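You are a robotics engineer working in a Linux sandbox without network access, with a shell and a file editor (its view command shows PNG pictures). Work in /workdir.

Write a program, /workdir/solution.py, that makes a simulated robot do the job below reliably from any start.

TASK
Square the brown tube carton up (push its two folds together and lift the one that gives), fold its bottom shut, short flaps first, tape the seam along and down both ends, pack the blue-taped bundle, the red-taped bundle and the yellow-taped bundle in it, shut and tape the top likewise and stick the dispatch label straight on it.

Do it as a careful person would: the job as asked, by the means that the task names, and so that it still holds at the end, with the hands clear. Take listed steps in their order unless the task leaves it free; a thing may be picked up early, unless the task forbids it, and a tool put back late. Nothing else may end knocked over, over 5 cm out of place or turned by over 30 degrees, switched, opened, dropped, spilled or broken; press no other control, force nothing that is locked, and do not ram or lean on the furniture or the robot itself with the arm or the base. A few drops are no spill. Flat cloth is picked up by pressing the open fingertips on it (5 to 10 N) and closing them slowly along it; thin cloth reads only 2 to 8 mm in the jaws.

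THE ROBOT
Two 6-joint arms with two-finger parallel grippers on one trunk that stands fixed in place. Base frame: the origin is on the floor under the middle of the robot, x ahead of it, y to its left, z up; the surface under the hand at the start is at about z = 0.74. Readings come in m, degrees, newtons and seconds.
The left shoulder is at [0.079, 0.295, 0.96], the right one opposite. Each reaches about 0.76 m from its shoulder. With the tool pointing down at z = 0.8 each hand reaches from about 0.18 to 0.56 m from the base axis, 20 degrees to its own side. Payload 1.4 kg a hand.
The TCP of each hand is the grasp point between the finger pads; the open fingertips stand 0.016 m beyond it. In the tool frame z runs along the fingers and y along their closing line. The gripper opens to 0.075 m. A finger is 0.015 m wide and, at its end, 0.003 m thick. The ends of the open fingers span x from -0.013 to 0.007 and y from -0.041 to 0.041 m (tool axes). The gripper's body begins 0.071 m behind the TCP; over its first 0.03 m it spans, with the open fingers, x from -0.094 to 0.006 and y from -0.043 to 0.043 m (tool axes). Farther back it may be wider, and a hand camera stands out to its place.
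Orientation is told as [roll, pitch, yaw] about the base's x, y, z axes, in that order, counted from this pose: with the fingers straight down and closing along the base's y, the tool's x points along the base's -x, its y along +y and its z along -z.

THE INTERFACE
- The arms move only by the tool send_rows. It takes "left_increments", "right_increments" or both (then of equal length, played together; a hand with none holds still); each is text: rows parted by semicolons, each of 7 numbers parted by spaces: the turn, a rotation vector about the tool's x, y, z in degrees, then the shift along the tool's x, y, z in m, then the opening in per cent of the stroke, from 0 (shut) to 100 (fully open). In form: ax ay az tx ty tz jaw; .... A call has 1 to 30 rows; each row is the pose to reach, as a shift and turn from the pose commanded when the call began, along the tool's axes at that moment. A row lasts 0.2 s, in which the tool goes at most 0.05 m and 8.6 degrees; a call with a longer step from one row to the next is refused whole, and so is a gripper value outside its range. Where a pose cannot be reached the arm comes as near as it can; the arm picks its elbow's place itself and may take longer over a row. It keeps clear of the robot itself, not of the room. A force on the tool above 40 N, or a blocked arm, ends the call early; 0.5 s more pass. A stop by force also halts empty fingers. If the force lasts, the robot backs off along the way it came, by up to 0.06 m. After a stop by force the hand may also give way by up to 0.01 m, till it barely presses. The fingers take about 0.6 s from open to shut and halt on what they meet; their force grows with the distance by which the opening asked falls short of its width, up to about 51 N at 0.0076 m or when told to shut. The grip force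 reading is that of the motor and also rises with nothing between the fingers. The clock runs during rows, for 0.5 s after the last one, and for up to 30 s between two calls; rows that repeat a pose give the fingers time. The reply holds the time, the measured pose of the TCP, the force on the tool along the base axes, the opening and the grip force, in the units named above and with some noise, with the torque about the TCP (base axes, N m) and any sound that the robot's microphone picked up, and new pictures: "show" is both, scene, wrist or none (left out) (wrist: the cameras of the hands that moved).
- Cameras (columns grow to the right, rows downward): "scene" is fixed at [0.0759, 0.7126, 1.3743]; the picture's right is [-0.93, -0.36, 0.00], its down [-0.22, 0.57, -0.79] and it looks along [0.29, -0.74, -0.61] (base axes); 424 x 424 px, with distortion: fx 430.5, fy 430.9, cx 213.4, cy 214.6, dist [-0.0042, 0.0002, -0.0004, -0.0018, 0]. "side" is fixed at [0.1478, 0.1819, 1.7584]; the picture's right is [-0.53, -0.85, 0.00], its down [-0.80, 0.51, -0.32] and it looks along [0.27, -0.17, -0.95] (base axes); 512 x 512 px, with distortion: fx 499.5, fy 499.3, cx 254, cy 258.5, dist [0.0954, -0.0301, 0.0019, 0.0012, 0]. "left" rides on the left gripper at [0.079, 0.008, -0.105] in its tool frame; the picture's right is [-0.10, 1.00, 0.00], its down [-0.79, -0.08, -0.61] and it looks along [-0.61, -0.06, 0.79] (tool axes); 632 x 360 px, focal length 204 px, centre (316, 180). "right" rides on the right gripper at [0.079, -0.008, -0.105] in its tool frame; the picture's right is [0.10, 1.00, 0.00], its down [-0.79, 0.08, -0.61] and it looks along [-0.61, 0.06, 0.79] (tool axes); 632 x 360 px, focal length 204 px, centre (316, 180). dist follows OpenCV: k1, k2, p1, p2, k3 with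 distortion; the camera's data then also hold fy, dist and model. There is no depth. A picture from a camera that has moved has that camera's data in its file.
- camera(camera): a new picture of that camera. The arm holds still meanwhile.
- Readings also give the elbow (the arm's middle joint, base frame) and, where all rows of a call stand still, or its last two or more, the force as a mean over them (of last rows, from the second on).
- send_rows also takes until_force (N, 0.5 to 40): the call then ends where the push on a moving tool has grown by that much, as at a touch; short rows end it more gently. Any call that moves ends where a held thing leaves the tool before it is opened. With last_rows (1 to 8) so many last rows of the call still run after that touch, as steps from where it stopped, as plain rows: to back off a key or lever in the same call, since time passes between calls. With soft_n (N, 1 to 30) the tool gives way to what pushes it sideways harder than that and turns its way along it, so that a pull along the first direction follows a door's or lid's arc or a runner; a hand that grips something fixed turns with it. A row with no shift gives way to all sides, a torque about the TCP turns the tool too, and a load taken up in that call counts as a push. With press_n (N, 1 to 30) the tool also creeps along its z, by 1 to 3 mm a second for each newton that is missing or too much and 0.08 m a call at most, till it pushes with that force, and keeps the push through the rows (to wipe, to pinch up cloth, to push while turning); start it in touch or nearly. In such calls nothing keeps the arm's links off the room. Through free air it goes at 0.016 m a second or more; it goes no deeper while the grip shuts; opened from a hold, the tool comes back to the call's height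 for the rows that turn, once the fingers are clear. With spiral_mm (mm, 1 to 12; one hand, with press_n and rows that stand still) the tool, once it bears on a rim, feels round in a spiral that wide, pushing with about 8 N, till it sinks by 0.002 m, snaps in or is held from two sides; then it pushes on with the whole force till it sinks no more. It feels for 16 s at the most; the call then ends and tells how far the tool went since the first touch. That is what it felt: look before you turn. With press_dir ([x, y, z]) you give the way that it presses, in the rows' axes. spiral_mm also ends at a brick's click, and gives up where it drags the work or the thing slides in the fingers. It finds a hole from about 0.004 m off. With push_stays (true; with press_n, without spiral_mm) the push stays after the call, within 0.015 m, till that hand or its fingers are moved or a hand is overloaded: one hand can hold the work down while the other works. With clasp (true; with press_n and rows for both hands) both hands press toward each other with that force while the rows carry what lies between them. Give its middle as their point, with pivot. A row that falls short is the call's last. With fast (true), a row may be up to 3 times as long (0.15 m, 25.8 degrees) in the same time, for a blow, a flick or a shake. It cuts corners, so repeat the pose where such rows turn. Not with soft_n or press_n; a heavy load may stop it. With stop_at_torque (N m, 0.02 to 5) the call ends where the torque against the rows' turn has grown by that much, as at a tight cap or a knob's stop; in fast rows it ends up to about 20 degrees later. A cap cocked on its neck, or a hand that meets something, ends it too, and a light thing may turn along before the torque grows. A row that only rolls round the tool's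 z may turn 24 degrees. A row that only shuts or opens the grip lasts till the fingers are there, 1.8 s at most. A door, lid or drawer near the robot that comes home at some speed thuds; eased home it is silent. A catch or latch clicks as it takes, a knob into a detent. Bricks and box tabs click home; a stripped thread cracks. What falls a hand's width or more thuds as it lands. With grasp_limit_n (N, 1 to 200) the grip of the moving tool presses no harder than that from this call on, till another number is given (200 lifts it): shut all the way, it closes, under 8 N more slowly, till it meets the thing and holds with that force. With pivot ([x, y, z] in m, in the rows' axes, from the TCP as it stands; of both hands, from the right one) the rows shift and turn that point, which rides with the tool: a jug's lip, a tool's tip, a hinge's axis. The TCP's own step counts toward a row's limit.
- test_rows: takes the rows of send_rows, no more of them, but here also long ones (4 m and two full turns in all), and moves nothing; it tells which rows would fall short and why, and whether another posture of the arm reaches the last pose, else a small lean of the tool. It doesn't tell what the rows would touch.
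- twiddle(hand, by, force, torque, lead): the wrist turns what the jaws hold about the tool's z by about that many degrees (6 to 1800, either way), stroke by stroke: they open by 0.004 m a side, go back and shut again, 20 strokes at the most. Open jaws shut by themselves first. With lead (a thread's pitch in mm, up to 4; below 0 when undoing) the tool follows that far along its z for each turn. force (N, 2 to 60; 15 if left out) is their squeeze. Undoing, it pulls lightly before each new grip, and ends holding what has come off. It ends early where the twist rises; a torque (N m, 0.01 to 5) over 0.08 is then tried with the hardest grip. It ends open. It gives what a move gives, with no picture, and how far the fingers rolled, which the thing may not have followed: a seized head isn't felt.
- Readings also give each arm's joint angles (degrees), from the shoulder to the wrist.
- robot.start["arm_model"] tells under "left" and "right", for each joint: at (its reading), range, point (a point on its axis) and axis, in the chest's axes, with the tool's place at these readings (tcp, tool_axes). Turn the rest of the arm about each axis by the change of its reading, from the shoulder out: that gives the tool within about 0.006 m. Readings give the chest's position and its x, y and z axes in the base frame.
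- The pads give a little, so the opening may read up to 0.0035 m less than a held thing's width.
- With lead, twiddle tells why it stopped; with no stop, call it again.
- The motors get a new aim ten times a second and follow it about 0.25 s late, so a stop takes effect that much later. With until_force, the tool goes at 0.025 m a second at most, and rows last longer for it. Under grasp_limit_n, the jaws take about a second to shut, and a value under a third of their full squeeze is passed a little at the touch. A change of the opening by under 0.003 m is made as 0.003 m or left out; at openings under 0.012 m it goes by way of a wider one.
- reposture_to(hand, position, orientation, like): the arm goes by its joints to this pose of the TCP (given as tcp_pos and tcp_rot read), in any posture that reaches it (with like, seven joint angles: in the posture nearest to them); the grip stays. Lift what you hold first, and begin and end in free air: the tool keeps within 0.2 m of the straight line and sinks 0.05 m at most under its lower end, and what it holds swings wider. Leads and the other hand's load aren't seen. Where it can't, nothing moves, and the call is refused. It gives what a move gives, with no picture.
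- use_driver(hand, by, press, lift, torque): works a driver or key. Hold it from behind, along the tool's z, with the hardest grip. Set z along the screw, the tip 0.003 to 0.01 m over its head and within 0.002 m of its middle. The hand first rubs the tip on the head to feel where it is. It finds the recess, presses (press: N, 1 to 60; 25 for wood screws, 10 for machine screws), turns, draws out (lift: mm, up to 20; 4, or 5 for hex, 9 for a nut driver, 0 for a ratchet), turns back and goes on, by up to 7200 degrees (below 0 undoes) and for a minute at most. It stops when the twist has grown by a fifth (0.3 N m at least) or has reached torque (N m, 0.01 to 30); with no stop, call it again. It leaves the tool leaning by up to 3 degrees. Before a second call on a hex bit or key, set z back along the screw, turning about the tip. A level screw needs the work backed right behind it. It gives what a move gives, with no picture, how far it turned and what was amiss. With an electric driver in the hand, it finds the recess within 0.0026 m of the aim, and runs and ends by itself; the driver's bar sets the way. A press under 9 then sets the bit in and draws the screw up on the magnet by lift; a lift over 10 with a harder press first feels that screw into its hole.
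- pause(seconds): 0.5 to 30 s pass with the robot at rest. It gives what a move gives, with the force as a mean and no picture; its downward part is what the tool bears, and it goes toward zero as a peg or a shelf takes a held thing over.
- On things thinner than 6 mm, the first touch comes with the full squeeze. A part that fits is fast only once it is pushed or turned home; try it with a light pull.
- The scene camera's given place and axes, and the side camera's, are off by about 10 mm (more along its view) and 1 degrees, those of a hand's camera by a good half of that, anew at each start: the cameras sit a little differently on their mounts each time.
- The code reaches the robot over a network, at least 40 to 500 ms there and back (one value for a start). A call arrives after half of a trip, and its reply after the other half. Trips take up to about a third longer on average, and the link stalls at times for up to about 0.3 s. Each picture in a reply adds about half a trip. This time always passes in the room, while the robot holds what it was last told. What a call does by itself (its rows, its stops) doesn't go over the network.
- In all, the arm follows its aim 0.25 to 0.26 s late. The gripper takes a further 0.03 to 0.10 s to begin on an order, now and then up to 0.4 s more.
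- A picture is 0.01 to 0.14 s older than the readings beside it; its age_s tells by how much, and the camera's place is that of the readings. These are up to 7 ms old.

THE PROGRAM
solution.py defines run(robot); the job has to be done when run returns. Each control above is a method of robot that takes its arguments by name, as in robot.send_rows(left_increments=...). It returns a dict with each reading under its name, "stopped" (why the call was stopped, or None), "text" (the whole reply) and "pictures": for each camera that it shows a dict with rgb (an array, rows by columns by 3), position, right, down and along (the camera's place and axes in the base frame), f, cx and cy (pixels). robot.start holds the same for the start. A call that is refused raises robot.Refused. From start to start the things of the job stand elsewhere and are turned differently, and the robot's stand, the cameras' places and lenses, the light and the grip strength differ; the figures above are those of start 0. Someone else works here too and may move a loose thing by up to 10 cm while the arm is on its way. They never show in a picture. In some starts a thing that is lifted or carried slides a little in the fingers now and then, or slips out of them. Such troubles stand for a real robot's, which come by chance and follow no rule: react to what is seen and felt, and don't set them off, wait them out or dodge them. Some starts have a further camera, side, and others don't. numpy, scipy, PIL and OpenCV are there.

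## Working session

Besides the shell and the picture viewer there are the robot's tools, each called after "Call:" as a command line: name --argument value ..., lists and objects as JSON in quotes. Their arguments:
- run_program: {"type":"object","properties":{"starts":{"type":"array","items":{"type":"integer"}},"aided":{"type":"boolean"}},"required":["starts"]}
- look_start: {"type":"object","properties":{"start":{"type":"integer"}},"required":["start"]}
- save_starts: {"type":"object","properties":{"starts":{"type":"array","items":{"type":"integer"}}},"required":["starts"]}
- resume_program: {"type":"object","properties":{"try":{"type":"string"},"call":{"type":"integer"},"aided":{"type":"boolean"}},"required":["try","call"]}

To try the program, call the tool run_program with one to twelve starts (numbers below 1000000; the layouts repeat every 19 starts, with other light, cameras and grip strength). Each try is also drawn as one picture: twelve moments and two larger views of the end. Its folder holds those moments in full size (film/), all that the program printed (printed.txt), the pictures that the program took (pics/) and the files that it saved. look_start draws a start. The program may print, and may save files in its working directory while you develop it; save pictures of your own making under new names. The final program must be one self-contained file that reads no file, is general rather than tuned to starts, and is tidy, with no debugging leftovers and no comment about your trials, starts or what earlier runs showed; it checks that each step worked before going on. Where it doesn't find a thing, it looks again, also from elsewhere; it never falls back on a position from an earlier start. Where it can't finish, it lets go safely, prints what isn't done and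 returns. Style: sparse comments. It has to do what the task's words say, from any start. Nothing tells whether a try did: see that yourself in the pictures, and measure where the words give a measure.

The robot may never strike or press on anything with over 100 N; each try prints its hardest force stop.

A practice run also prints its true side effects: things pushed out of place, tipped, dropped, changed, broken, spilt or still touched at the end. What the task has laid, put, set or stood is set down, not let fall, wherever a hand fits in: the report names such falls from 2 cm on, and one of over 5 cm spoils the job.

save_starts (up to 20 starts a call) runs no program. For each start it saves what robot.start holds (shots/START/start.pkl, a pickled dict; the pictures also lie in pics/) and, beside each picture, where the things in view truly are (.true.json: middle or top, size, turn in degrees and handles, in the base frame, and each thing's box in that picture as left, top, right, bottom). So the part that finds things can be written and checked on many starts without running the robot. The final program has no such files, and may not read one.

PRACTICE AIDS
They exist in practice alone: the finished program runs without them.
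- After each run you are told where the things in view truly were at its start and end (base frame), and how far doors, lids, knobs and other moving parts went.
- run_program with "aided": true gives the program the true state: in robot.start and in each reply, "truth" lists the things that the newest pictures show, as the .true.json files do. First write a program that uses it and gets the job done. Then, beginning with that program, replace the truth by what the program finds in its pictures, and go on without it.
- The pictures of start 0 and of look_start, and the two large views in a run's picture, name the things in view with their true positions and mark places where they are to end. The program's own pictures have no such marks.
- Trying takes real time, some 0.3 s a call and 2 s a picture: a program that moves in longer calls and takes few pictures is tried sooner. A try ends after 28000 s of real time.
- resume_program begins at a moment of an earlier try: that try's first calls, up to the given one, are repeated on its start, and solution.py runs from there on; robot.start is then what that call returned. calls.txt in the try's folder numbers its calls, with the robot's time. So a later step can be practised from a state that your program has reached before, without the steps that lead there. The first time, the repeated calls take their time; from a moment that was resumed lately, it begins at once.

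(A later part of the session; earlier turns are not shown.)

```bash
cd /workdir && cat src/80_closing.py
```

```text
# ---------------------------------------------------------------- folding the flaps

FOLDING_SPOTS = dict(x=(0.28, 0.39, 0.58), y=(-0.2, 0.02, 0.25), yaw=(65, 97, 125))
TAPING_SPOTS = dict(x=(0.28, 0.44, 0.62), y=(-0.32, -0.04, 0.25), yaw=(100, 145, 185))


class Folding(Opening):
    @plan(swing=(-20, 0, 20), lean=(66, 72, 76), along=(-0.02, 0, 0.02))
    def creasing(self, carton, k, c):
        hand, R = "left" if k else "right", carton.wall(k).R @ aim(c.swing, c.lean)

        def edge(angle):
            return with_point(EDGE, carton.flap(k, angle) @ vec(0, c.along, FLAP - 0.002), R)

        arm = self.stance(hand, edge(column(0, 0, 40, 80)).moved(z=column(0.04, 0, 0, 0)))
        ease = least(self.ease(arm), 10 + self.ease(arm, avoid=[*carton.walls(), carton.leaf(1), carton.leaf(3)]))
        return SimpleNamespace(ease=ease, hand=hand, edge=edge, ready={hand: (edge(carton.flaps[k]).moved(z=0.04), 0)})

    def crease(self, k):
        """From across the carton, the fingers' sloping edge bears down on a short flap, which slides inward along it."""
        m = self.prepare(self.creasing, k)
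        hand, first = m.hand, self.carton.flaps[k]
        angles = np.linspace(first, 82, 9)
        down = m.edge(angles)
        self.move(0.1, **{hand: m.edge(first).moved(z=0.008)})
        self.move(0.05, **{hand: pushing(hand, down, np.interp(angles - first, (0, 10, 35), (3, 5, 7))[:, None] * down.R[:, 0], EDGE)})
        self.move(0.1, **{hand: [m.edge(vec(65, 45, 25)), m.edge(10).moved(z=0.04)]})
        self.bend(**{OTHER[hand]: 52})
        self.review([hand], *self.guesses())

    def bend(self, **angles):
        self.place(self.carton.but(flaps=[angles.get(name, angle) for name, angle in zip(SIDES, self.carton.flaps)]))

    # ------------------------------------------------------------ the long flaps, pinched

    def pinching(self, carton, k, hand, c, last):
        side, first = 1 if (k == 3) == (hand == "left") else -1, carton.flaps[k]

        def grip(angle, at=carton.at):
            return pinch(carton.but(at=at).flap(k, angle), side * c.along, 0.058, -side, c.lean)

        arm = self.stance(hand, grip(first + column(0, 0, 0.5, 1) * (last - first)).along(z=column(-0.045, 0, 0, 0)), 20)
        ease = self.ease(arm, avoid=[carton.leaf(4 - k)], touch=[*carton.walls(), carton.leaf(0), carton.leaf(2)])
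        return SimpleNamespace(ease=ease, k=k, hand=hand, grip=grip, ready={hand: (grip(first).along(z=-0.045), 40)})

    def roll(self, m, angles, down):
        self.move(0.05, 20, **{m.hand: pushing(m.hand, m.grip(vec(*angles), self.carton.at), -np.reshape(down, (-1, 1)) * UP)})
        if not 0.001 < self.width(m.hand) < 0.008:
            raise Trouble("the flap is not in the fingers")

    def nip(self, m):
        self.move(0.06, **{m.hand: m.grip(self.carton.flaps[m.k])})
        self.grip(m.hand, 0)
        self.roll(m, [self.carton.flaps[m.k]], 0)

    def leave(self, m, angle):
        pose = m.grip(angle, self.carton.at)
        self.move(0.05, 20, **{m.hand: pose})
        self.grip(m.hand, 30)
        self.move(0.08, **{m.hand: pose.along(z=-0.045)})
        self.bend(**{SIDES[m.k]: angle})
        self.review([m.hand], *self.guesses())

    @plan(lean=(40, 74, 95), along=(0.07, 0.088, 0.1), swing=(-8, 0, 18), last=(56, 75, 75))
    def trapping(self, carton, c):
        def across(angle, lean, out=0.0):
            return with_point(LENS, carton.flap(2, angle).moved(z=CARD) @ vec(0.002 + out, -0.015, 0.058), carton.frame.R @ aim(c.swing, lean))

        m = self.pinching(carton, 3, "left", c, c.last)
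        m.across, m.away = across, across(90, 46).moved(*np.moveaxis(toward(carton.at, column(0, -0.05), column(0.015, 0.03), column(0.03, 0.1)), -1, 0))
        right = self.stance("right", across(column(40, 70, 100, 100), column(72, 78, 40, 40), column(0.035, 0, 0, 0)))
        m.ease = least(m.ease, 8 + self.ease(self.stance("left", m.grip(column(0, 0, 0, 40))), right), self.ease(self.stance("right", m.away)))
        m.ready["right"] = (across(carton.flaps[2] - 8, 72, 0.03), 0)
        return m

    def trap(self):
        """The right hand holds both short flaps down, with its tip and its camera, while the left rolls the far flap over them."""
        m = self.prepare(self.trapping)
        self.nip(m)
        angles, leans, forces = np.array([(40, 72, 0), (55, 75, 3), (70, 78, 4), (85, 78, 4), (90, 62, 4), (95, 46, 5), (100, 40, 5)], float).T
        self.move(0.05, 20, right=pushing("right", m.across(angles, leans), -forces[:, None] * self.carton.flap(2, angles).R[..., 0], LENS))
        self.roll(m, np.linspace(self.carton.flaps[3], 40, 5), 7)
        self.move(0.1, right=m.away)
        self.roll(m, (*np.linspace(48, m.c.last, 4), m.c.last, 50, 42), (7, 8, 9, 9, 9, 5, 2.5))
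        self.bend(left=86, right=86)
        self.leave(m, 32)

    @plan(lean=(20, 74, 95), along=(0.04, 0.088, 0.1), last=(56, 68, 68))
    def rolling(self, carton, k, hand, c):
        return self.pinching(carton, k, hand, c, c.last)

    def roll_in(self, k, hand):
        m = self.prepare(self.rolling, k, hand)
        self.nip(m)
        self.roll(m, (*np.linspace(self.carton.flaps[k], m.c.last, 8), m.c.last, 50, 40), (6, 8, *[9] * 7, 5, 2))
        self.leave(m, 30)

    @plan(lean=(10, 74, 95), along=(0.03, 0.088, 0.1))
    def hauling(self, carton, k, hand, goal, c):
        angle = 48 * (carton.flaps[k] > 15)
        m, on_way = self.pinching(carton, k, hand, c, angle), carton.but(at=carton.at.blend(goal, column(0.25, 0.5, 0.75, 1)))
        arms = self.stance(hand, m.grip(angle, on_way.at)), self.stance(hand, m.grip(carton.flaps[k], goal).along(z=column(0, -0.045)), 30)
        m.ease, m.angle = least(m.ease, *map(self.ease, arms), self.room(on_way.bulk(0.06)), self.support(on_way.bulk()) + 25), angle
        return m

    def haul(self, k, hand, goal):
        """Takes the carton along by a flap; an open tube would be drawn askew, so it is carried."""
        m = self.prepare(self.hauling, k, hand, goal)
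        lifted = not m.angle and not self.carton.sealed
        self.nip(m)
        for _ in range(3):
            at = self.carton.at
            far, turned = at.gap(goal)
            if far < 0.008 and turned < 2.5:
                break
            pull = 5.0 * self.carton.sealed * unit(goal.p - at.p) * min(1.0, far / 0.01) + (1.0 if lifted else -2.5) * UP
            on_way = m.grip(m.angle, at.blend(goal, np.linspace(0, 1, 9))).moved(z=0.015 * lifted)
            self.move(0.06, 20, **{hand: pushing(hand, on_way, pull)})
            self.place(self.carton.but(at=goal))
            self.roll(m, [m.angle], 0 if lifted else 2.5)
            grip, tool, angle = goal.inv() @ m.grip(m.angle, goal), self.tool(hand), self.carton.flaps[k]
            yaw = (tool @ grip.inv()).yaw
            self.place(self.carton.but(at=spot(*(tool.p - rz(yaw) @ grip.p)[:2], yaw)))
            self.bend(**{SIDES[k]: m.angle})
            if not self.inspect([hand], 1.5):
                raise Trouble("the carton has not followed")
            self.bend(**{SIDES[k]: angle})
        self.leave(m, self.carton.flaps[k])

    def stands_well(self, uses, enough=5, **ranges):
        """Tells whether the open carton's spot suits these uses; if not, hauls it to a better one."""
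        eases = {(k, hand): self.best(self.hauling, self.carton, k, hand, self.carton.at).ease for k in (3, 1) for hand in HANDS}
        k, hand = (3, "left") if eases[3, "left"] > 5 else max(eases, key=eases.get)
        return self.well_placed(uses, enough, self.hauling, self.haul, k, hand, **ranges)

    @plan(along=(-0.06, 0, 0.06, 2), left_swing=(-88, 45, 88, 1), right_swing=(-88, 45, 88, 1), left_lean=(15, 40, 70), right_lean=(15, 40, 70))
    def flattening(self, carton, c):
        def tip(hand, share, out=0.0):
            k, along, R = (3, c.along, aim(180 + c.left_swing, c.left_lean)) if hand == "left" else (1, -c.along, aim(180 + c.right_swing, c.right_lean))
            flap = carton.flap(k, carton.flaps[k] + share * (90 - carton.flaps[k]))
            return with_point(TIP, flap @ vec(0.005 + out, along, 0.052), carton.wall(k).R @ R), -flap.R[..., 0]

        arms = [self.stance(hand, tip(hand, column(0, 0, 1), column(0.025, 0, 0))[0]) for hand in HANDS]
        return SimpleNamespace(ease=self.ease(*arms, touch=carton.boxes()), tip=tip, ready={hand: (tip(hand, 0, 0.025)[0], 0) for hand in HANDS})

    def flatten(self):
        """Pressed right down from both sides at once, the long flaps spring back less far."""
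        m = self.prepare(self.flattening)
        shares, forces = column(0, 0.2, 0.4, 0.6, 0.8, 1, 1, 1, 0.7, 0.45, 0.3), column(0, 2.5, 5, 7, 8, 10, 13, 13, 5, 1.5, 0)
        paths = {hand: m.tip(hand, shares) for hand in HANDS}
        self.move(0.05, **{hand: [pushing(hand, pose, forces[..., None] * inward), m.tip(hand, 0.3, 0.035)[0]] for hand, (pose, inward) in paths.items()})
        self.bend(near=50, far=50)
        self.review(HANDS, *self.guesses())

    def folding_uses(self, carton):
        creased = carton.but(at=carton.at.turned(rz(0 if carton.sealed else -5)), flaps=CREASED)
        return [(self.creasing, carton, 2), (self.creasing, carton, 0), (self.trapping, creased)]


# ---------------------------------------------------------------- taping

NOSE = ROLLER + GUN_MIDDLE * UP
GUN_UPRIGHT = np.array([[-1.0, 0, 0], [0, 0, 1], [0, 1, 0]])

# Where the roller's axis is when it touches an end wall or the top, and how far down the ends it goes.
END, TOP, LOWEST = LENGTH / 2 + CARD + 0.012, CARD / 2 + 0.012, -0.058

# The roller's way: place along the seam, height, the gun's tilt, and the push along and down. It rounds the edges lightly.
ONTO_THE_END = [(-END - 0.02, TOP + 0.01, 75, 0, 0), (-END - 0.02, LOWEST, 75, 0, 0), (-END, LOWEST, 75, 1, 0), (-END, LOWEST, 75, 7, 0), (-END, LOWEST + 0.01, 75, 7, 0)]
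UP_THE_END = [(-END, -0.008, 75, 7, 0), (-END, -0.005, 75, 1, 0), (-END + 0.002, 0.009, 75, 0.5, 0), (-0.128, TOP + 0.002, 75, 0, 0),
              (-0.116, TOP, 74, 0, 1), (-0.113, TOP, 73, 0, 8), (-0.03, TOP, 70, 0, 9)]
ALONG_THE_TOP = [(0.04, TOP, 55, 0, 9), (0.1, TOP, 35, 0, 8)]
OVER_THE_EDGE = [(0.11, TOP, 32, 0, 8), (0.112, TOP, 32, 0, 1), (0.13, TOP + 0.002, 30, 0, 0), (END + 0.007, 0.005, 30, 0, 0), (END + 0.007, -0.009, 30, 0, 0)]
DOWN_THE_END = [(END, -0.009, 30, -1, 0), (END, -0.011, 30, -7, 0), (END, LOWEST, 30, -7, 0)]
CUT = [(END, LOWEST, 44, -6, 0), (END, LOWEST, 57, -4, 0), (END, LOWEST, 57, 0, 0), (END + 0.035, LOWEST + 0.01, 57, 0, 0)]


def gun_grip(backward, lean, along=-0.061):
    return Pose(vec(along, -0.017, GUN_MIDDLE - 0.006), aim(180 * backward, lean))


class Taping(Folding):
    @plan(along=(-0.14, -0.062, -0.06, 8), lean=(-10, 10, 50))
    def turning(self, at, goal, c):
        grip, on_way = gun_grip(False, c.lean, c.along), at.blend(goal, column(0, 0, 0.33, 0.66, 1, 1))
        arm = self.stance("right", on_way.moved(z=column(0.05, 0, 0, 0, 0, 0.05)) @ grip, GUN.jaw)
        boxes = GUN.boxes(at.blend(goal, column(0.33, 0.66, 1)))
        clear = [8 + 1000 * self.carton.bulk(FLAP).distance(box.points((3, 2, 1))).min(-1) for box in boxes]
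        ease = least(self.ease(arm, avoid=self.boxes["carton"], without=[GUN.name]) + 5, *clear, *[self.room(box, [GUN.name]) for box in boxes],
                     self.support(Box(on_way, (-0.03, -0.04, 0), (0.09, 0.05, 0))))
        return SimpleNamespace(ease=ease, grip=grip, ready={"right": ((at @ grip).moved(z=0.05), GUN.jaw)})

    @plan(lean=(-12, 0, 12))
    def wielding(self, at, c):
        grip = gun_grip(True, c.lean)
        arm = self.stance("right", at.moved(z=column(0.1, 0)) @ grip, GUN.jaw)
        ease = self.ease(arm, avoid=self.boxes["carton"], without=[GUN.name])
        return SimpleNamespace(ease=ease, grip=grip, ready={"right": ((at @ grip).moved(z=0.06), GUN.jaw)})

    def turn_gun(self, goal):
        """Draws the gun along the table by its handle."""
        grip = self.grasp(GUN, self.turning, goal).grip
        at = self.at[GUN.name]
        self.hold("right", grip, GUN.balls, GUN.weight / 3)
        self.move(0.05, 20, right=at.blend(goal, np.linspace(0, 1, 5)) @ grip)
        self.hold("right")
        self.exact(0.003, right=goal @ grip)
        self.lay(GUN, goal)

    def take_gun(self, lean):
        """Taping needs the hand the other way round on the handle than the gun's place allows, so it is turned first."""
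        if self.best(self.wielding, self.at[GUN.name], lean=(lean, lean, lean)).ease < 8:
            at, held = self.at[GUN.name], plan(lean=(lean, lean, lean))(lambda at, c: self.wielding(at, c))
            x, y, yaw = *at.p[:2], at.yaw
            self.turn_gun(self.best_spot(lambda goal: [(self.turning, at, goal), (held, goal)], x=(0.22, x, 0.7), y=(-0.65, y, 0), yaw=(20, 65, 150))[0])
        self.lift(GUN, self.wielding, lean=(lean, lean, lean))

    @plan(lean=(-12, 0, 12), astride_at=(0.05, 0.06, 0.085), astride_swing=(-25, 0, 25), astride_lean=(30, 40, 72),
          aside_at=(-0.03, 0.01, 0.04), aside_swing=(-15, 30, 75), aside_lean=(20, 35, 72))
    def taping(self, carton, c):
        frame, grip = carton.frame, self.grips.get(GUN.name) or gun_grip(True, c.lean)
        held = np.column_stack([gun_grip(True, np.mean(c.lean)).inv() @ GUN.balls[:, :3], GUN.balls[:, 3]])

        def gun(x, z, tilt):
            return frame @ with_point(NOSE, vec(x, 0, z), ry(-np.asarray(tilt)) @ GUN_UPRIGHT) @ grip

        def astride(z):
            off_middle = FLAP * (sin(carton.flaps[3]) - sin(carton.flaps[1])) / 2 * np.clip(z / 0.045, 0, 1)
            return frame @ with_point(TIP, vec(c.astride_at, off_middle, z), aim(180 + c.astride_swing, c.astride_lean))

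        def aside(z, y=-0.02):
            return frame @ with_point(TIP, vec(c.aside_at, y, z), aim(90 + c.aside_swing, c.aside_lean))

        early = self.stance("right", gun(column(-0.175, -END, -0.122, -0.03), column(0, LOWEST, TOP, TOP), column(75, 75, 72, 70)), 29, held)
        late = self.stance("right", gun(column(-0.03, 0.04, 0.1, END, END, END + 0.035), column(TOP, TOP, TOP, LOWEST, LOWEST, -0.05), column(70, 55, 35, 30, 57, 57)), 29, held)
        ease = least(self.ease(early, self.stance("left", astride(column(0.09, 0.005, 0.005, 0.03)), 50)),
                     self.ease(late, self.stance("left", aside(column(0.04, 0.04, 0, 0, 0, 0), column(-0.085, -0.085, *[-0.02] * 4)))))
        return SimpleNamespace(ease=ease, gun=gun, astride=astride, aside=aside, roller=grip.inv() @ NOSE, error=np.zeros(3),
                               ready={"right": (gun(-0.175, 0, 75), 0), "left": (astride(0.09), 100)})

    def draw(self, m, way, steady=None, speed=0.035):
        """Leads the roller along a way; the left hand, standing at a pose, takes up some of its push."""
        x, z, tilt, along, down = np.array(way, float).T
        paths = {"right": pushing("right", m.gun(x + m.error[0], z + m.error[2], tilt), toward(self.carton.at, along, 0, -down), m.roller)}
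        if steady:
            paths["left"] = pushing("left", steady, toward(self.carton.at, -0.5 * along, 0, -20))
        self.move(speed, 15, **paths)

    def roller_error(self, m, axis, touched):
        """Where the roller is reckoned to be while it touches the carton tells how far the reckoning is off."""
        m.error[axis] = np.clip((self.carton.frame.inv() @ self.tool("right") @ m.roller)[axis] - touched, -0.015, 0.015)

    def tape(self):
        """The left hand holds the long flaps down, then the carton, while the right draws the gun up, along and down."""
        lean = self.best(self.taping, self.carton).c.lean
        self.take_gun(lean)
        self.lay_tape(lean)

    def lay_tape(self, lean):
        m = self.prepare(self.taping, lean=lean)
        self.check_grip(GUN, *HANDS)
        m = self.suited(self.taping, self.carton, m.c)
        for z, down, jaw in ((0.062, 0, 100), (0.045, 6, 100), (0.035, 9, 75), (0.025, 11, 58), (0.015, 14, 45), (0.005, 18, 35)):
            self.move(0.05, jaw={"left": jaw}, left=pushing("left", m.astride(z), -down * UP))
        self.draw(m, [(-0.175, TOP + 0.02, 75, 0, 0), (-0.105, TOP + 0.02, 75, 0, 0), (-0.105, TOP - 0.004, 75, 0, 1.5)], speed=0.06)
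        self.roller_error(m, 2, TOP)
        self.draw(m, [(-0.105, TOP + 0.01, 75, 0, 0), *ONTO_THE_END], m.astride(0.005), 0.06)
        self.roller_error(m, 0, -END)
        self.draw(m, UP_THE_END, m.astride(0.005))
        self.move(0.1, left=[pushing("left", m.astride(0.005), -10 * UP), m.astride(0.01), m.astride(0.05)])
        self.move(0.15, jaw={"left": 0}, left=m.aside(0.04, -0.085))
        self.draw(m, ALONG_THE_TOP)
        self.roller_error(m, 2, TOP)
        m.error[0] = 0
        self.move(0.1, left=[m.aside(0.025), m.aside(0.006), pushing("left", m.aside(0.002), -20 * UP)])
        self.draw(m, OVER_THE_EDGE)
        self.draw(m, DOWN_THE_END, m.aside(0.002))
        self.draw(m, CUT, m.aside(0.002))
        self.move(0.1, left=[m.aside(0.005), m.aside(0.05)])
        self.place(self.carton.but(flaps=SHUT))
        self.rest("left")
        self.lay(GUN, self.at[GUN.name])
        self.review(["left"], *self.guesses())

    def tape_shows(self, views, face, alongs):
        """Whether a stripe of another colour runs along a face's x axis, wherever it is in sight."""
        points = face @ vec(alongs[:, None], vec(*np.linspace(-0.015, 0.015, 5), -0.062, -0.048, 0.048, 0.062), 0)
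        contrast = np.full(len(alongs), np.nan)
        for view in views:
            colours = np.log(pick(view.rgb, view.project(points)) + 10)
            difference = norm(np.median(colours[:, :5], 1) - np.median(colours[:, 5:], 1))
            seen = view.sees(points).all(1) & (unit(view.pose.p - points[:, 2]) @ face.R[:, 2] > 0.25)
            contrast = np.fmax(contrast, np.where(seen, difference, np.nan))
        return (contrast < 0.07).mean() < 0.4

    def taped(self):
        carton = self.carton
        if min(carton.flaps) < 78:
            return False
        views = self.shoot(*self.fixed)
        for k, hand in ((0, "left"), (2, "right")):
            wall = carton.wall(k)
            facing = wall.yaw + 180
            if self.peer(hand, wall @ vec(0, 0, -0.02), (facing - 65, facing, facing + 65, 12), (10, 40, 62, 8), (0.15, 0.22, 0.45), self.wary(0.03)):
                views += self.shoot(hand)
        ends = [self.tape_shows(views, carton.wall(k) @ Pose((CARD / 2, 0, 0), ry(90)), np.linspace(0.008, 0.034, 6)) for k in (0, 2)]
        return all(ends) and self.tape_shows(views, carton.frame.along(z=CARD / 2), np.linspace(-0.11, 0.11, 12))

    def shut(self):
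        left, near, right, far = self.carton.flaps
        if min(left, right) < 70:
            k = 2 if right < 25 else 0 if left < 25 else None
            if k is not None and far < 15:
                if self.stands_well(lambda carton: [(self.creasing, carton, k)], 0, **FOLDING_SPOTS):
                    self.crease(k)
            elif self.stands_well(lambda carton: [(self.trapping, carton)], 2, **FOLDING_SPOTS):
                self.trap()
        elif min(near, far) < 15:
            k = 1 if near < far else 3
            hand = max(HANDS, key=lambda hand: self.best(self.rolling, self.carton, k, hand).ease)
            if self.stands_well(lambda carton: [(self.rolling, carton, k, hand)], 2, **FOLDING_SPOTS):
                self.roll_in(k, hand)
        elif self.stands_well(lambda carton: [(self.taping, carton), (self.flattening, carton)], 5, **TAPING_SPOTS):
            self.flatten() if sin(near) + sin(far) < 1.38 else self.tape()

    def folding_spot(self, lying, hand, *more):
        def uses(at):
            upright = Carton(at, 90, OPEN, lying.sealed)
            return [*self.folding_uses(upright), (self.standing, lying, hand, at), *[(method, upright) for method in more]]

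        return self.best_spot(uses, **FOLDING_SPOTS)

    def raise_up(self, *more):
        if self.carton.corner < 68:
            return self.open_up()
        hand = "right" if self.best(self.grasping, self.carton, "right").ease > 5 else max(HANDS, key=lambda hand: self.best(self.grasping, self.carton, hand).ease)
        self.stand(hand, self.folding_spot(self.carton, hand, *more)[0])

    def stand_up(self, *more):
        self.persist(lambda: not isinstance(self.carton, Lying), lambda: self.raise_up(*more))

    def close(self):
        self.persist(self.taped, self.shut, 8)
```

```bash
cd /workdir && cat src/65_planning.py src/50_things.py | head -c 29900
```

```text
# ---------------------------------------------------------------- planning

EITHER = (-1, 0, 1, 0)


def plan(**ranges):
    """Marks a method that works a motion out, and rates its ease, for values within these ranges."""
    def mark(method):
        method.ranges = ranges
        return method
    return mark


def sign(value):
    return np.where(value < 0, -1.0, 1.0)


class Planner(Eyes):
    def __init__(self, robot):
        super().__init__(robot)
        self.grips, self.homes, self.moves = {}, {}, 0

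    def best(self, method, *given, **ranges):
        return self.suited(method, *given, search(lambda c: [method(*given, c).ease], effort=2, **{**method.ranges, **ranges}))

    def suited(self, method, *given):
        motion = method(*given)
        motion.c, motion.ease = given[-1], np.min(motion.ease)
        return motion

    def best_spot(self, uses, **ranges):
        """The spot that suits all its uses, each a planning method with its arguments. Gives the spot and its ease.

        Each spot tries several variants of each use; those that did well at good spots are bred on."""
        rng, stock, variants = np.random.default_rng(3), {}, 8

        def score(c):
            eases, fittest = [], []
            for k, (method, *given) in enumerate(uses(spot(*[np.repeat(v, variants) for v in (c.x, c.y, c.yaw)]))):
                low, wished, high, _, named = spans(method.ranges)
                size = (len(c.x) * variants, len(low))
                parents = rng.choice(stock.get(k, [wished]), size[0]) + rng.normal(size=size) * (high - low) * rng.choice((0, 0.04, 0.12), size)
                trials = np.where(rng.random(size) < (0.08 if stock else 0.7), rng.uniform(low, high, size), np.clip(parents, low, high))
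                ease = method(*given, named(trials.T)).ease.reshape(-1, variants)
                eases.append(ease.max(1))
                fittest.append(trials.reshape(*ease.shape, -1)[np.arange(len(ease)), ease.argmax(1)])
            good = np.argsort(-np.minimum(eases, 15).sum(0))[:len(c.x) // 4]
            stock.update({k: trials[good] for k, trials in enumerate(fittest)})
            return eases

        c = search(score, effort=2, **ranges)
        return spot(c.x, c.y, c.yaw), c.ease

    def well_placed(self, uses, enough, moving, move, *given, **ranges):
        """Tells whether the carton's spot suits some uses; if there is a clearly better one, moves it there instead."""
        carton = self.carton
        ease = min(self.best(*use).ease for use in uses(carton))
        if ease < max(enough - 4 * self.moves, -6):
            goal, better = self.best_spot(lambda at: [*uses(carton.but(at=at)), (moving, carton, *given, at)], **ranges)
            if better > ease + 4:
                self.moves += 1
                move(*given, goal)
                return False
        self.moves = 0
        return True

    def room(self, box, without=()):
        """The ease for a thing that fills this box."""
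        points = box.points((7, 5, 3))
        gaps = [np.minimum(other.distance(points).min(-1), box.distance(other.points()).min(-1)) for other in self.obstacles("carton", *without)]
        return least(*[8 + 1000 * gap for gap in gaps])

    def support(self, box):
        """How far inside the edge of table and bench a box stands."""
        cells = np.round((box.points((5, 3, 1)) - PLAN[0, 0]) / CELL).astype(int)
        return least(1000 * self.footing[tuple(np.clip(cells[..., k], 0, PLAN.shape[k] - 1) for k in range(2))].min(-1))

    # ------------------------------------------------------------ keeping track of things

    def place(self, carton):
        self.carton = carton
        self.boxes["carton"] = carton.boxes()

    def fit(self, guess, views, doubt, reaches):
        def carton(v):
            return guess.but(at=spot(*v[:3]), corner=v[3], flaps=v[4:])

        values = np.array([*guess.at.p[:2], guess.at.yaw, guess.corner, *guess.flaps])
        fit = adjust(lambda v: carton(v).shapes(), values, np.multiply((0.01, 0.01, 3, 3, 4, 4, 4, 4), doubt), views, reaches)
        fit.carton = carton(fit.values)
        return fit

    def inspect(self, hands, doubt=1):
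        """Corrects the carton's place and shape from where the cameras are now. Tells whether they show it about as expected."""
        fit = self.fit(self.carton, self.shoot(*hands, *self.fixed), doubt, (20, 10, 5, 3))
        if fit.share > 0.6:
            self.place(fit.carton)
        return fit.share > 0.6

    def review(self, hands, *others):
        """Sees what has become of the carton: what was expected, or else one of the others."""
        if not self.inspect(hands, 2):
            self.locate(self.carton, *others)

    def locate(self, *guesses):
        """Looks for the carton with the hands clear, wherever near its guessed places it may be."""
        guesses, views = guesses or [self.carton], []
        for attempt in range(3):
            for hand in HANDS:
                target = guesses[0].frame @ vec(0, 0, -DEPTH / 2)
                if self.peer(hand, target, slope=(20, 55 - 12 * attempt, 80), distance=(0.25, 0.36, 0.6), avoid=self.wary(0.06)):
                    views += self.shoot(hand)
            views += self.shoot(*self.fixed)
            fits = [self.fit(guess, views, 3, (24, 12, 6, 3)) for guess in guesses]
            if max(fit.share for fit in fits) < 0.75:
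                shifts = np.arange(-0.15, 0.16, 0.03)
                trials = [guess.but(at=guess.at.moved(x, y).turned(rz(turn)))
                          for guess in guesses for x in shifts for y in shifts for turn in (-40, -20, 0, 20, 40)]
                trials.sort(key=lambda trial: -overlap(views, *trial.shapes()[0]))
                fits += [self.fit(trial, views, 4, (30, 20, 12, 6, 3)) for trial in trials[:5]]
            fit = max(fits, key=lambda fit: fit.share * fit.matched)
            if fit.share > 0.65:
                return self.place(fit.carton)
        raise Trouble("the carton cannot be made out")

    def wary(self, margin):
        points = np.vstack([box.points() for box in self.boxes["carton"]])
        return [Box(Pose(), points.min(0) - margin, points.max(0) + margin)]

    def check(self, thing, *hands):
        """Corrects a thing's place from where the cameras are now; if it has gone, finds it anew and says so."""
        at, views = self.at[thing.name], self.shoot(*hands, *self.fixed)
        fit = adjust(lambda v: thing.shapes(spot(*v)), (*at.p[:2], at.yaw), (0.008, 0.008, 3), views, (14, 7, 4, 3))
        if fit.share > thing.share and fit.matched > 15:
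            self.note(thing, fit.values)
            return at.gap(self.at[thing.name])[0] < 0.015
        self.look_for(thing)
        return False

    def look_for(self, thing):
        near, views = self.at[thing.name].p, []
        for hand in sorted(HANDS, key=lambda hand: norm(ROOT[hand] - near)) * 2:
            if self.peer(hand, near, slope=(35, 50 if views else 70, 89), distance=(0.22, 0.33, 0.6), avoid=[LOW_DOWN]):
                views += self.shoot(hand, *self.fixed)
                place = self.spy(thing, views, near)
                if place is not None:
                    return self.note(thing, place)
        for more in self.sweep():
            views += more
            place = self.spy(thing, views)
            if place is not None:
                return self.note(thing, place)
        raise Trouble("the %s is nowhere to be seen" % thing.name)

    # ------------------------------------------------------------ getting there and away

    def rest(self, *hands):
        for hand in hands or HANDS:
            if self.aimed(hand).gap(REST[hand])[0] > 0.01:
                self.go(hand, REST[hand])

    def stand_by(self, motion):
        """Takes the hands to where a motion begins, and a hand that it does not use out of the way."""
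        if motion.ease < -7:
            raise Trouble("there is no room for the arms")
        for hand in set(HANDS) - set(motion.ready):
            self.rest(hand)
        for hand, (pose, jaw) in motion.ready.items():
            jaw = self.jaw[hand] if self.load[hand][0] else jaw
            self.grip(hand, jaw)
            if self.stance(hand, pose, jaw, self.held[hand]).apart(self.stance(OTHER[hand])) < min(motion.ease, 30) - 2:
                self.rest(OTHER[hand])
            self.go(hand, pose)

    def prepare(self, method, *given, **ranges):
        """Plans a motion at the carton, goes to its beginning, and suits it to what is seen from there."""
        motion = self.best(method, self.carton, *given, **ranges)
        self.stand_by(motion)
        expected = self.carton
        if not self.inspect(motion.ready) or expected.at.gap(self.carton.at)[0] > 0.02:
            raise Trouble("the carton is not where it was")
        return self.suited(method, self.carton, *given, motion.c)

    def withdraw(self):
        """Lets go of the carton and draws the hands back from whatever they touch."""
        for hand in HANDS:
            self.told[hand] = self.reading(hand)
            self.anchor(hand)
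            if min(self.stance(hand).gap(box) for box in [TABLE_TOP, *self.obstacles("trunk")]) > 20:
                continue
            if 0.001 < self.width(hand) < 0.008:
                self.grip(hand, 40)
            tool, other = self.tool(hand), self.stance(OTHER[hand])
            away = lambda c: tool.along(z=-c.back).moved(z=c.up)

            def score(c):
                arm = self.stance(hand, away(c), self.jaw[hand], self.held[hand])
                return [self.ease(arm, beside=other, avoid=[TABLE_TOP, *self.boxes.get("carton", ())])]

            try:
                self.move(0.06, **{hand: away(search(score, back=(0, 0.05, 0.09), up=(0, 0.02, 0.12)))})
            except Trouble:
                pass

    # ------------------------------------------------------------ carrying things

    def holds(self, thing):
        return self.width(thing.hand) > thing.widths[0]

    def grasp(self, thing, method, *given, **ranges):
        """Closes the fingers on a thing on the table."""
        hand = thing.hand
        for _ in range(5):
            motion = self.best(method, self.at[thing.name], *given, **ranges)
            self.stand_by(motion)
            if not self.check(thing, hand):
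                continue
            self.homes.setdefault(thing.name, self.at[thing.name])
            pose = self.at[thing.name] @ motion.grip
            self.move(0.08, **{hand: [pose.moved(z=0.04), pose.moved(z=0.01)]})
            self.exact(0.002, **{hand: pose})
            if self.tool(hand).gap(pose)[0] < 0.006:
                self.grip(hand, 0, thing.squeeze)
            if self.holds(thing) and self.width(hand) < thing.widths[1]:
                self.grips[thing.name] = motion.grip
                self.hold(hand, motion.grip, thing.balls, thing.weight)
                del self.boxes[thing.name]
                return motion
            self.grip(hand, thing.jaw)
            self.move(0.1, **{hand: pose.moved(z=0.06)})
            self.look_for(thing)
        raise Trouble("the %s cannot be taken hold of" % thing.name)

    def lift(self, thing, method, *given, **ranges):
        grip = self.grasp(thing, method, *given, **ranges).grip
        self.move(0.06, **{thing.hand: (self.at[thing.name] @ grip).moved(z=0.025)})
        self.check_grip(thing, thing.hand)

    def views_of_load(self, hand, *cameras):
        balls, self.held[hand] = self.held[hand], NOTHING
        views = self.shoot(*cameras, *self.fixed)
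        self.held[hand] = balls
        return views

    def check_grip(self, thing, *hands):
        """Sees how a carried thing has slid between the pads. A little is allowed for; after more it has to be taken anew."""
        views, tool, meant = self.views_of_load(thing.hand, *hands), self.tool(thing.hand), self.grips[thing.name]
        if not self.holds(thing):
            raise Trouble("the %s has slipped out" % thing.name)
        fits = [adjust(lambda v: thing.shapes(tool @ nudge(v) @ meant.inv()), (0, 0, down, 0, tilt, 0), (0.006, 0.002, 0.005, 1.5, 4, 1), views, (24, 12, 6, 3))
                for down, tilt in ((0, 0), (0.012, 0), (0.026, 0), (0, -12), (0, 12))]
        fit = max(fits, key=lambda fit: fit.share * (1.15 if fit is fits[0] else 1))
        if fit.share > 0.4 and fit.matched > 15:
            self.grips[thing.name] = meant @ nudge(fit.values * (1, 0, 1, 0, 1, 0)).inv()
            self.hold(thing.hand, self.grips[thing.name], thing.balls, thing.weight)
            if norm(fit.values[:3]) > 0.012 or abs(fit.values[4]) > 7:
                raise Trouble("the %s has slid in the fingers" % thing.name)
        return fit

    def set_down(self, thing, pose, jaw):
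        """Lowers a thing from just above its place, and lets go."""
        self.move(0.05, **{thing.hand: pose.moved(z=0.006)})
        self.hold(thing.hand)
        self.move(0.05, **{thing.hand: pose})
        self.grip(thing.hand, jaw)
        del self.grips[thing.name]

    def lay(self, thing, goal):
        pose = goal @ self.grips[thing.name]
        if self.aimed(thing.hand).gap(pose)[0] > 0.035:
            self.go(thing.hand, pose.moved(z=0.03))
        self.set_down(thing, pose, thing.jaw)
        self.note(thing, (*goal.p[:2], goal.yaw))
        self.move(0.1, **{thing.hand: pose.moved(z=0.06)})
        self.check(thing, thing.hand)

    def free_hands(self):
        """Lays a carried thing back where it was, or finds it where it has fallen."""
        lost = {}
        for thing in (GUN, *BUNDLES):
            if thing.name in self.grips and not self.holds(thing):
                lost[thing.name] = self.tool(thing.hand) @ self.grips.pop(thing.name).inv()
                self.note(thing, (*lost[thing.name].p[:2], lost[thing.name].yaw))
                self.hold(thing.hand)
        self.withdraw()
        for thing in (GUN, *BUNDLES):
            if thing.name in self.grips:
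                self.lay(thing, self.at[thing.name])
            elif thing.name in lost:
                self.look_for(thing)

    def guesses(self):
        carton = self.carton
        if isinstance(carton, Lying):
            return [carton] + [carton.but(corner=corner) for corner in (88, 45, 20, 4) if not carton.sealed]
        return [carton] + [carton.but(flaps=flaps) for flaps in FLAP_STAGES]

    def persist(self, done, advance, patience=6):
        """Takes step after step, looking afresh after any trouble, until the result is there."""
        troubles = []
        while len(troubles) < patience:
            try:
                if troubles:
                    self.free_hands()
                    self.locate(*self.guesses())
                for _ in range(14):
                    if done():
                        return
                    advance()
                raise Trouble("the steps lead nowhere")
            except (Trouble, self.robot.Refused) as trouble:
                troubles.append(trouble)
        raise Trouble(troubles[-1])


# ---------------------------------------------------------------- the things

CARD = 0.0036
LENGTH, WIDTH, DEPTH = 0.24, 0.16, 0.101
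HALF = ((LENGTH + CARD) / 2, (WIDTH + CARD) / 2)
SPAN = (WIDTH / 2, LENGTH / 2) * 2
FLAP, SLOT = 0.08, 0.004

# The carton's x points to the robot's left or toward the robot, so the flaps are the left, near, right and far one.
SIDES = ("left", "near", "right", "far")
OPEN, CREASED, TRAPPED, FOLDED, SHUT = (0, 0, 0, 0), (50, 0, 50, 0), (85, 0, 85, 35), (85, 42, 85, 42), (90, 90, 90, 90)
FLAP_STAGES = (OPEN, (0, 0, 50, 0), CREASED, TRAPPED, FOLDED, SHUT)


class Carton:
    """Stands at a spot, its lower end open or sealed. The frame is in the middle of the upper mouth, x along the seam.

    Sides count round from +x, so 0 and 2 are the short ones."""

    def __init__(self, at, corner=90.0, flaps=OPEN, sealed=False):
        self.at, self.corner, self.flaps, self.sealed = at, corner, tuple(flaps), sealed
        self.height = DEPTH + 0.001 + (CARD if sealed else FLAP)
        self.frame = self.mouth()

    def mouth(self):
        return self.at.along(z=self.height)

    def but(self, **changes):
        return type(self)(**{"at": self.at, "corner": self.corner, "flaps": self.flaps, "sealed": self.sealed, **changes})

    def reversed(self):
        return self.but(at=self.at.turned(rz(180)), flaps=self.flaps[2:] + self.flaps[:2])

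    def wall(self, k):
        """The middle of a wall's upper edge: x outward, y along the edge."""
        slant = vec(cos(self.corner), sin(self.corner), 0)
        middle, facing = (vec(LENGTH / 2, 0, 0), self.corner - 90) if k % 2 == 0 else (WIDTH / 2 * slant, 90)
        return self.frame @ (Pose(R=rz(180 * (k // 2))) @ Pose(middle, rz(facing)).along(CARD / 2))

    def flap(self, k, angle):
        """A flap's axes: x out of its outer face, z from its hinge to its edge."""
        return self.wall(k).along(z=-CARD * (k % 2 == 0)).turned(ry(-np.asarray(angle)))

    def shapes(self):
        solids = []
        for k, half in enumerate(SPAN):
            lower = self.wall(k).along(z=-DEPTH + CARD * (k % 2 == 0)).turned(rx(180) @ ry(-90 * self.sealed))
            solids.append(slab(self.wall(k), (-CARD / 2, -half, -DEPTH), (CARD / 2, half, 0)))
            solids += [slab(pose, (-CARD / 2, SLOT - half, 0), (CARD / 2, half - SLOT, FLAP)) for pose in (self.flap(k, self.flaps[k]), lower)]
        return [("card", solids)]

    def walls(self):
        return [Box(self.wall(k), (-CARD / 2, -half, -self.height), (CARD / 2, half, 0)) for k, half in enumerate(SPAN)]

    def leaf(self, k, angle=None):
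        flap = self.flap(k, self.flaps[k] if angle is None else angle)
        return Box(flap, (-CARD / 2, SLOT - SPAN[k], 0), (CARD / 2, SPAN[k] - SLOT, FLAP))

    def boxes(self):
        return self.walls() + [self.leaf(k) for k in range(4)]

    def bulk(self, above=0.0):
        return Box(self.frame, (-HALF[0] - CARD / 2, -HALF[1] - CARD / 2, -self.height), (HALF[0] + CARD / 2, HALF[1] + CARD / 2, above))


class Lying(Carton):
    """On a long wall, with the spot under the middle of it: x toward the fold that rises, y away from the mouth."""

    def mouth(self):
        return self.at @ Pose(vec(WIDTH / 2 * cos(self.corner), -DEPTH / 2, CARD + WIDTH / 2 * sin(self.corner)), rx(90))


def row(colour, z, xs, ys, weight=1.0):
    return [(colour, x, y, z, weight) for x in np.atleast_1d(xs) for y in np.atleast_1d(ys)]


def ring(colour, z, x, y, radius, count):
    return [(colour, x + radius * cos(a), y + radius * sin(a), z, 1.0) for a in np.arange(count) * 360 / count]


FLAT = SimpleNamespace(
    name="carton", yaws=np.arange(-165, -14, 3), least=0.45,
    probes=row("card", 0.008, np.linspace(-0.105, 0.265, 7), (-0.112, 0, 0.112)) + row("card", 0.008, (-0.105, 0.265), (-0.055, 0.055))
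    + row("card", 0.008, np.linspace(-0.1, 0.26, 6), (-0.15, 0.15), -1) + row("card", 0.008, (-0.14, 0.3), (-0.1, -0.03, 0.03, 0.1), -1),
    shapes=lambda at: Lying(at, 2).shapes(),
    boxes=lambda at: [Box(at, (-0.124, -0.131, 0), (0.284, 0.131, 0.013))])

BAND, BUNDLE_HALF = 0.062, vec(0.11, 0.019, 0.0175)


def bundle(colour):
    return SimpleNamespace(
        name=colour + " bundle", colour=colour, yaws=np.arange(-90, 90, 5), least=0.45, share=0.25,
        hand="left", jaw=80, squeeze=25, widths=(0.029, 0.047), weight=4.0,
        balls=np.array([(x, 0, BUNDLE_HALF[2], 0.02) for x in np.linspace(-0.095, 0.095, 7)]),
        probes=row(colour, 0.025, (-BAND - 0.005, -BAND + 0.005, BAND - 0.005, BAND + 0.005), (-0.006, 0.006))
        + row(colour, 0.025, (-0.1, -0.02, 0.02, 0.1), 0, -1),
        shapes=lambda at: [(colour, [drum(at @ Pose((x, 0, 0.017), ry(90)), 0.019, -0.012, 0.012, 12) for x in (-BAND, BAND)])],
        boxes=lambda at: [Box(at.along(z=BUNDLE_HALF[2]), -BUNDLE_HALF, BUNDLE_HALF)])


BUNDLES = [bundle(colour) for colour in ("blue", "red", "yellow")]

# The tape gun lies on its side, its nose toward +x.
ROLL, ROLLER, GUN_MIDDLE = vec(0.034, 0.01, 0), vec(0.142, -0.05, 0), 0.029
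GUN = SimpleNamespace(
    name="tape gun", yaws=np.arange(-180, 180, 5), least=0.4, share=0.55,
    hand="right", jaw=70, squeeze=200, widths=(0.017, 0.026), weight=4.9,
    balls=np.array([(x, -0.017, GUN_MIDDLE, 0.02) for x in (-0.138, -0.105)] + [(0.1, -0.025, GUN_MIDDLE, 0.031), (0.14, -0.043, GUN_MIDDLE, 0.028)]
                   + [(0.028 + 0.03 * cos(a), 0.007 + 0.03 * sin(a), GUN_MIDDLE, 0.03) for a in range(0, 360, 72)]),
    probes=ring("orange", 0.053, *ROLL[:2], 0.045, 8) + ring("blue", 0.053, *ROLL[:2], 0.024, 4)
    + row("blue", 0.035, np.linspace(-0.14, -0.05, 6), -0.017) + row("blue", 0.035, (-0.12, -0.07), (-0.055, 0.02), -1),
    shapes=lambda at: [("orange", [drum(at.along(*ROLL), 0.053, 0.004, 0.052)]),
                       ("blue", [drum(at.along(*ROLL), 0.036, 0.051, 0.052)]),
                       ("blue", [slab(at, (-0.1535, -0.027, 0.014), (-0.028, -0.007, 0.044))])],
    boxes=lambda at: [Box(at, (-0.155, -0.03, 0), (-0.03, -0.004, 0.048)), Box(at, (-0.035, -0.055, 0), (0.09, 0.064, 0.058)),
                      Box(at, (0.09, -0.063, 0), (0.157, -0.01, 0.056))])

# The label lies on its feeder and overhangs it toward -x.
LABEL_HALF, LABEL_HEIGHT = (0.057, 0.038), 0.0752
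LABEL = SimpleNamespace(
    name="label", yaws=np.arange(-60, 91, 5), least=0.35, share=0.55,
    probes=row("white", LABEL_HEIGHT, (-0.048, -0.015, 0.015, 0.048), (-0.03, 0.03))
    + row("white", LABEL_HEIGHT, (-0.04, 0, 0.04), (-0.05, 0.05), -1) + row("white", LABEL_HEIGHT, (-0.07, 0.07), (-0.02, 0.02), -1),
    shapes=lambda at: [("white", [slab(at, (-LABEL_HALF[0], -LABEL_HALF[1], LABEL_HEIGHT), (*LABEL_HALF, LABEL_HEIGHT + 0.0001))])],
    boxes=lambda at: [Box(at, (-0.036, -0.06, 0), (0.086, 0.06, 0.076)), Box(at, (-0.057, -0.038, 0.072), (0, 0.038, 0.078))])

# The leaflet leans back toward +x from the middle of its foot.
LEANING = 27.0
LEAFLET = SimpleNamespace(
    name="leaflet", yaws=np.arange(-30, 76, 3), least=0.3,
    probes=[probe for z in (0.02, 0.12, 0.24) for x in [z * sin(LEANING) / cos(LEANING)] for probe in
            row("white", z, x, np.linspace(-0.195, 0.195, 7)) + row("white", z, x, (-0.235, 0.235), -1)]
    + row("white", 0.02, -0.035, np.linspace(-0.195, 0.195, 7), -1),
    shapes=lambda at: [("white", [slab(at.turned(ry(LEANING)), (0, -0.21, 0), (0.0001, 0.21, 0.297))])],
    boxes=lambda at: [Box(at.turned(ry(LEANING)), (0, -0.21, -0.05), (0.25, 0.21, 0.297))])
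```

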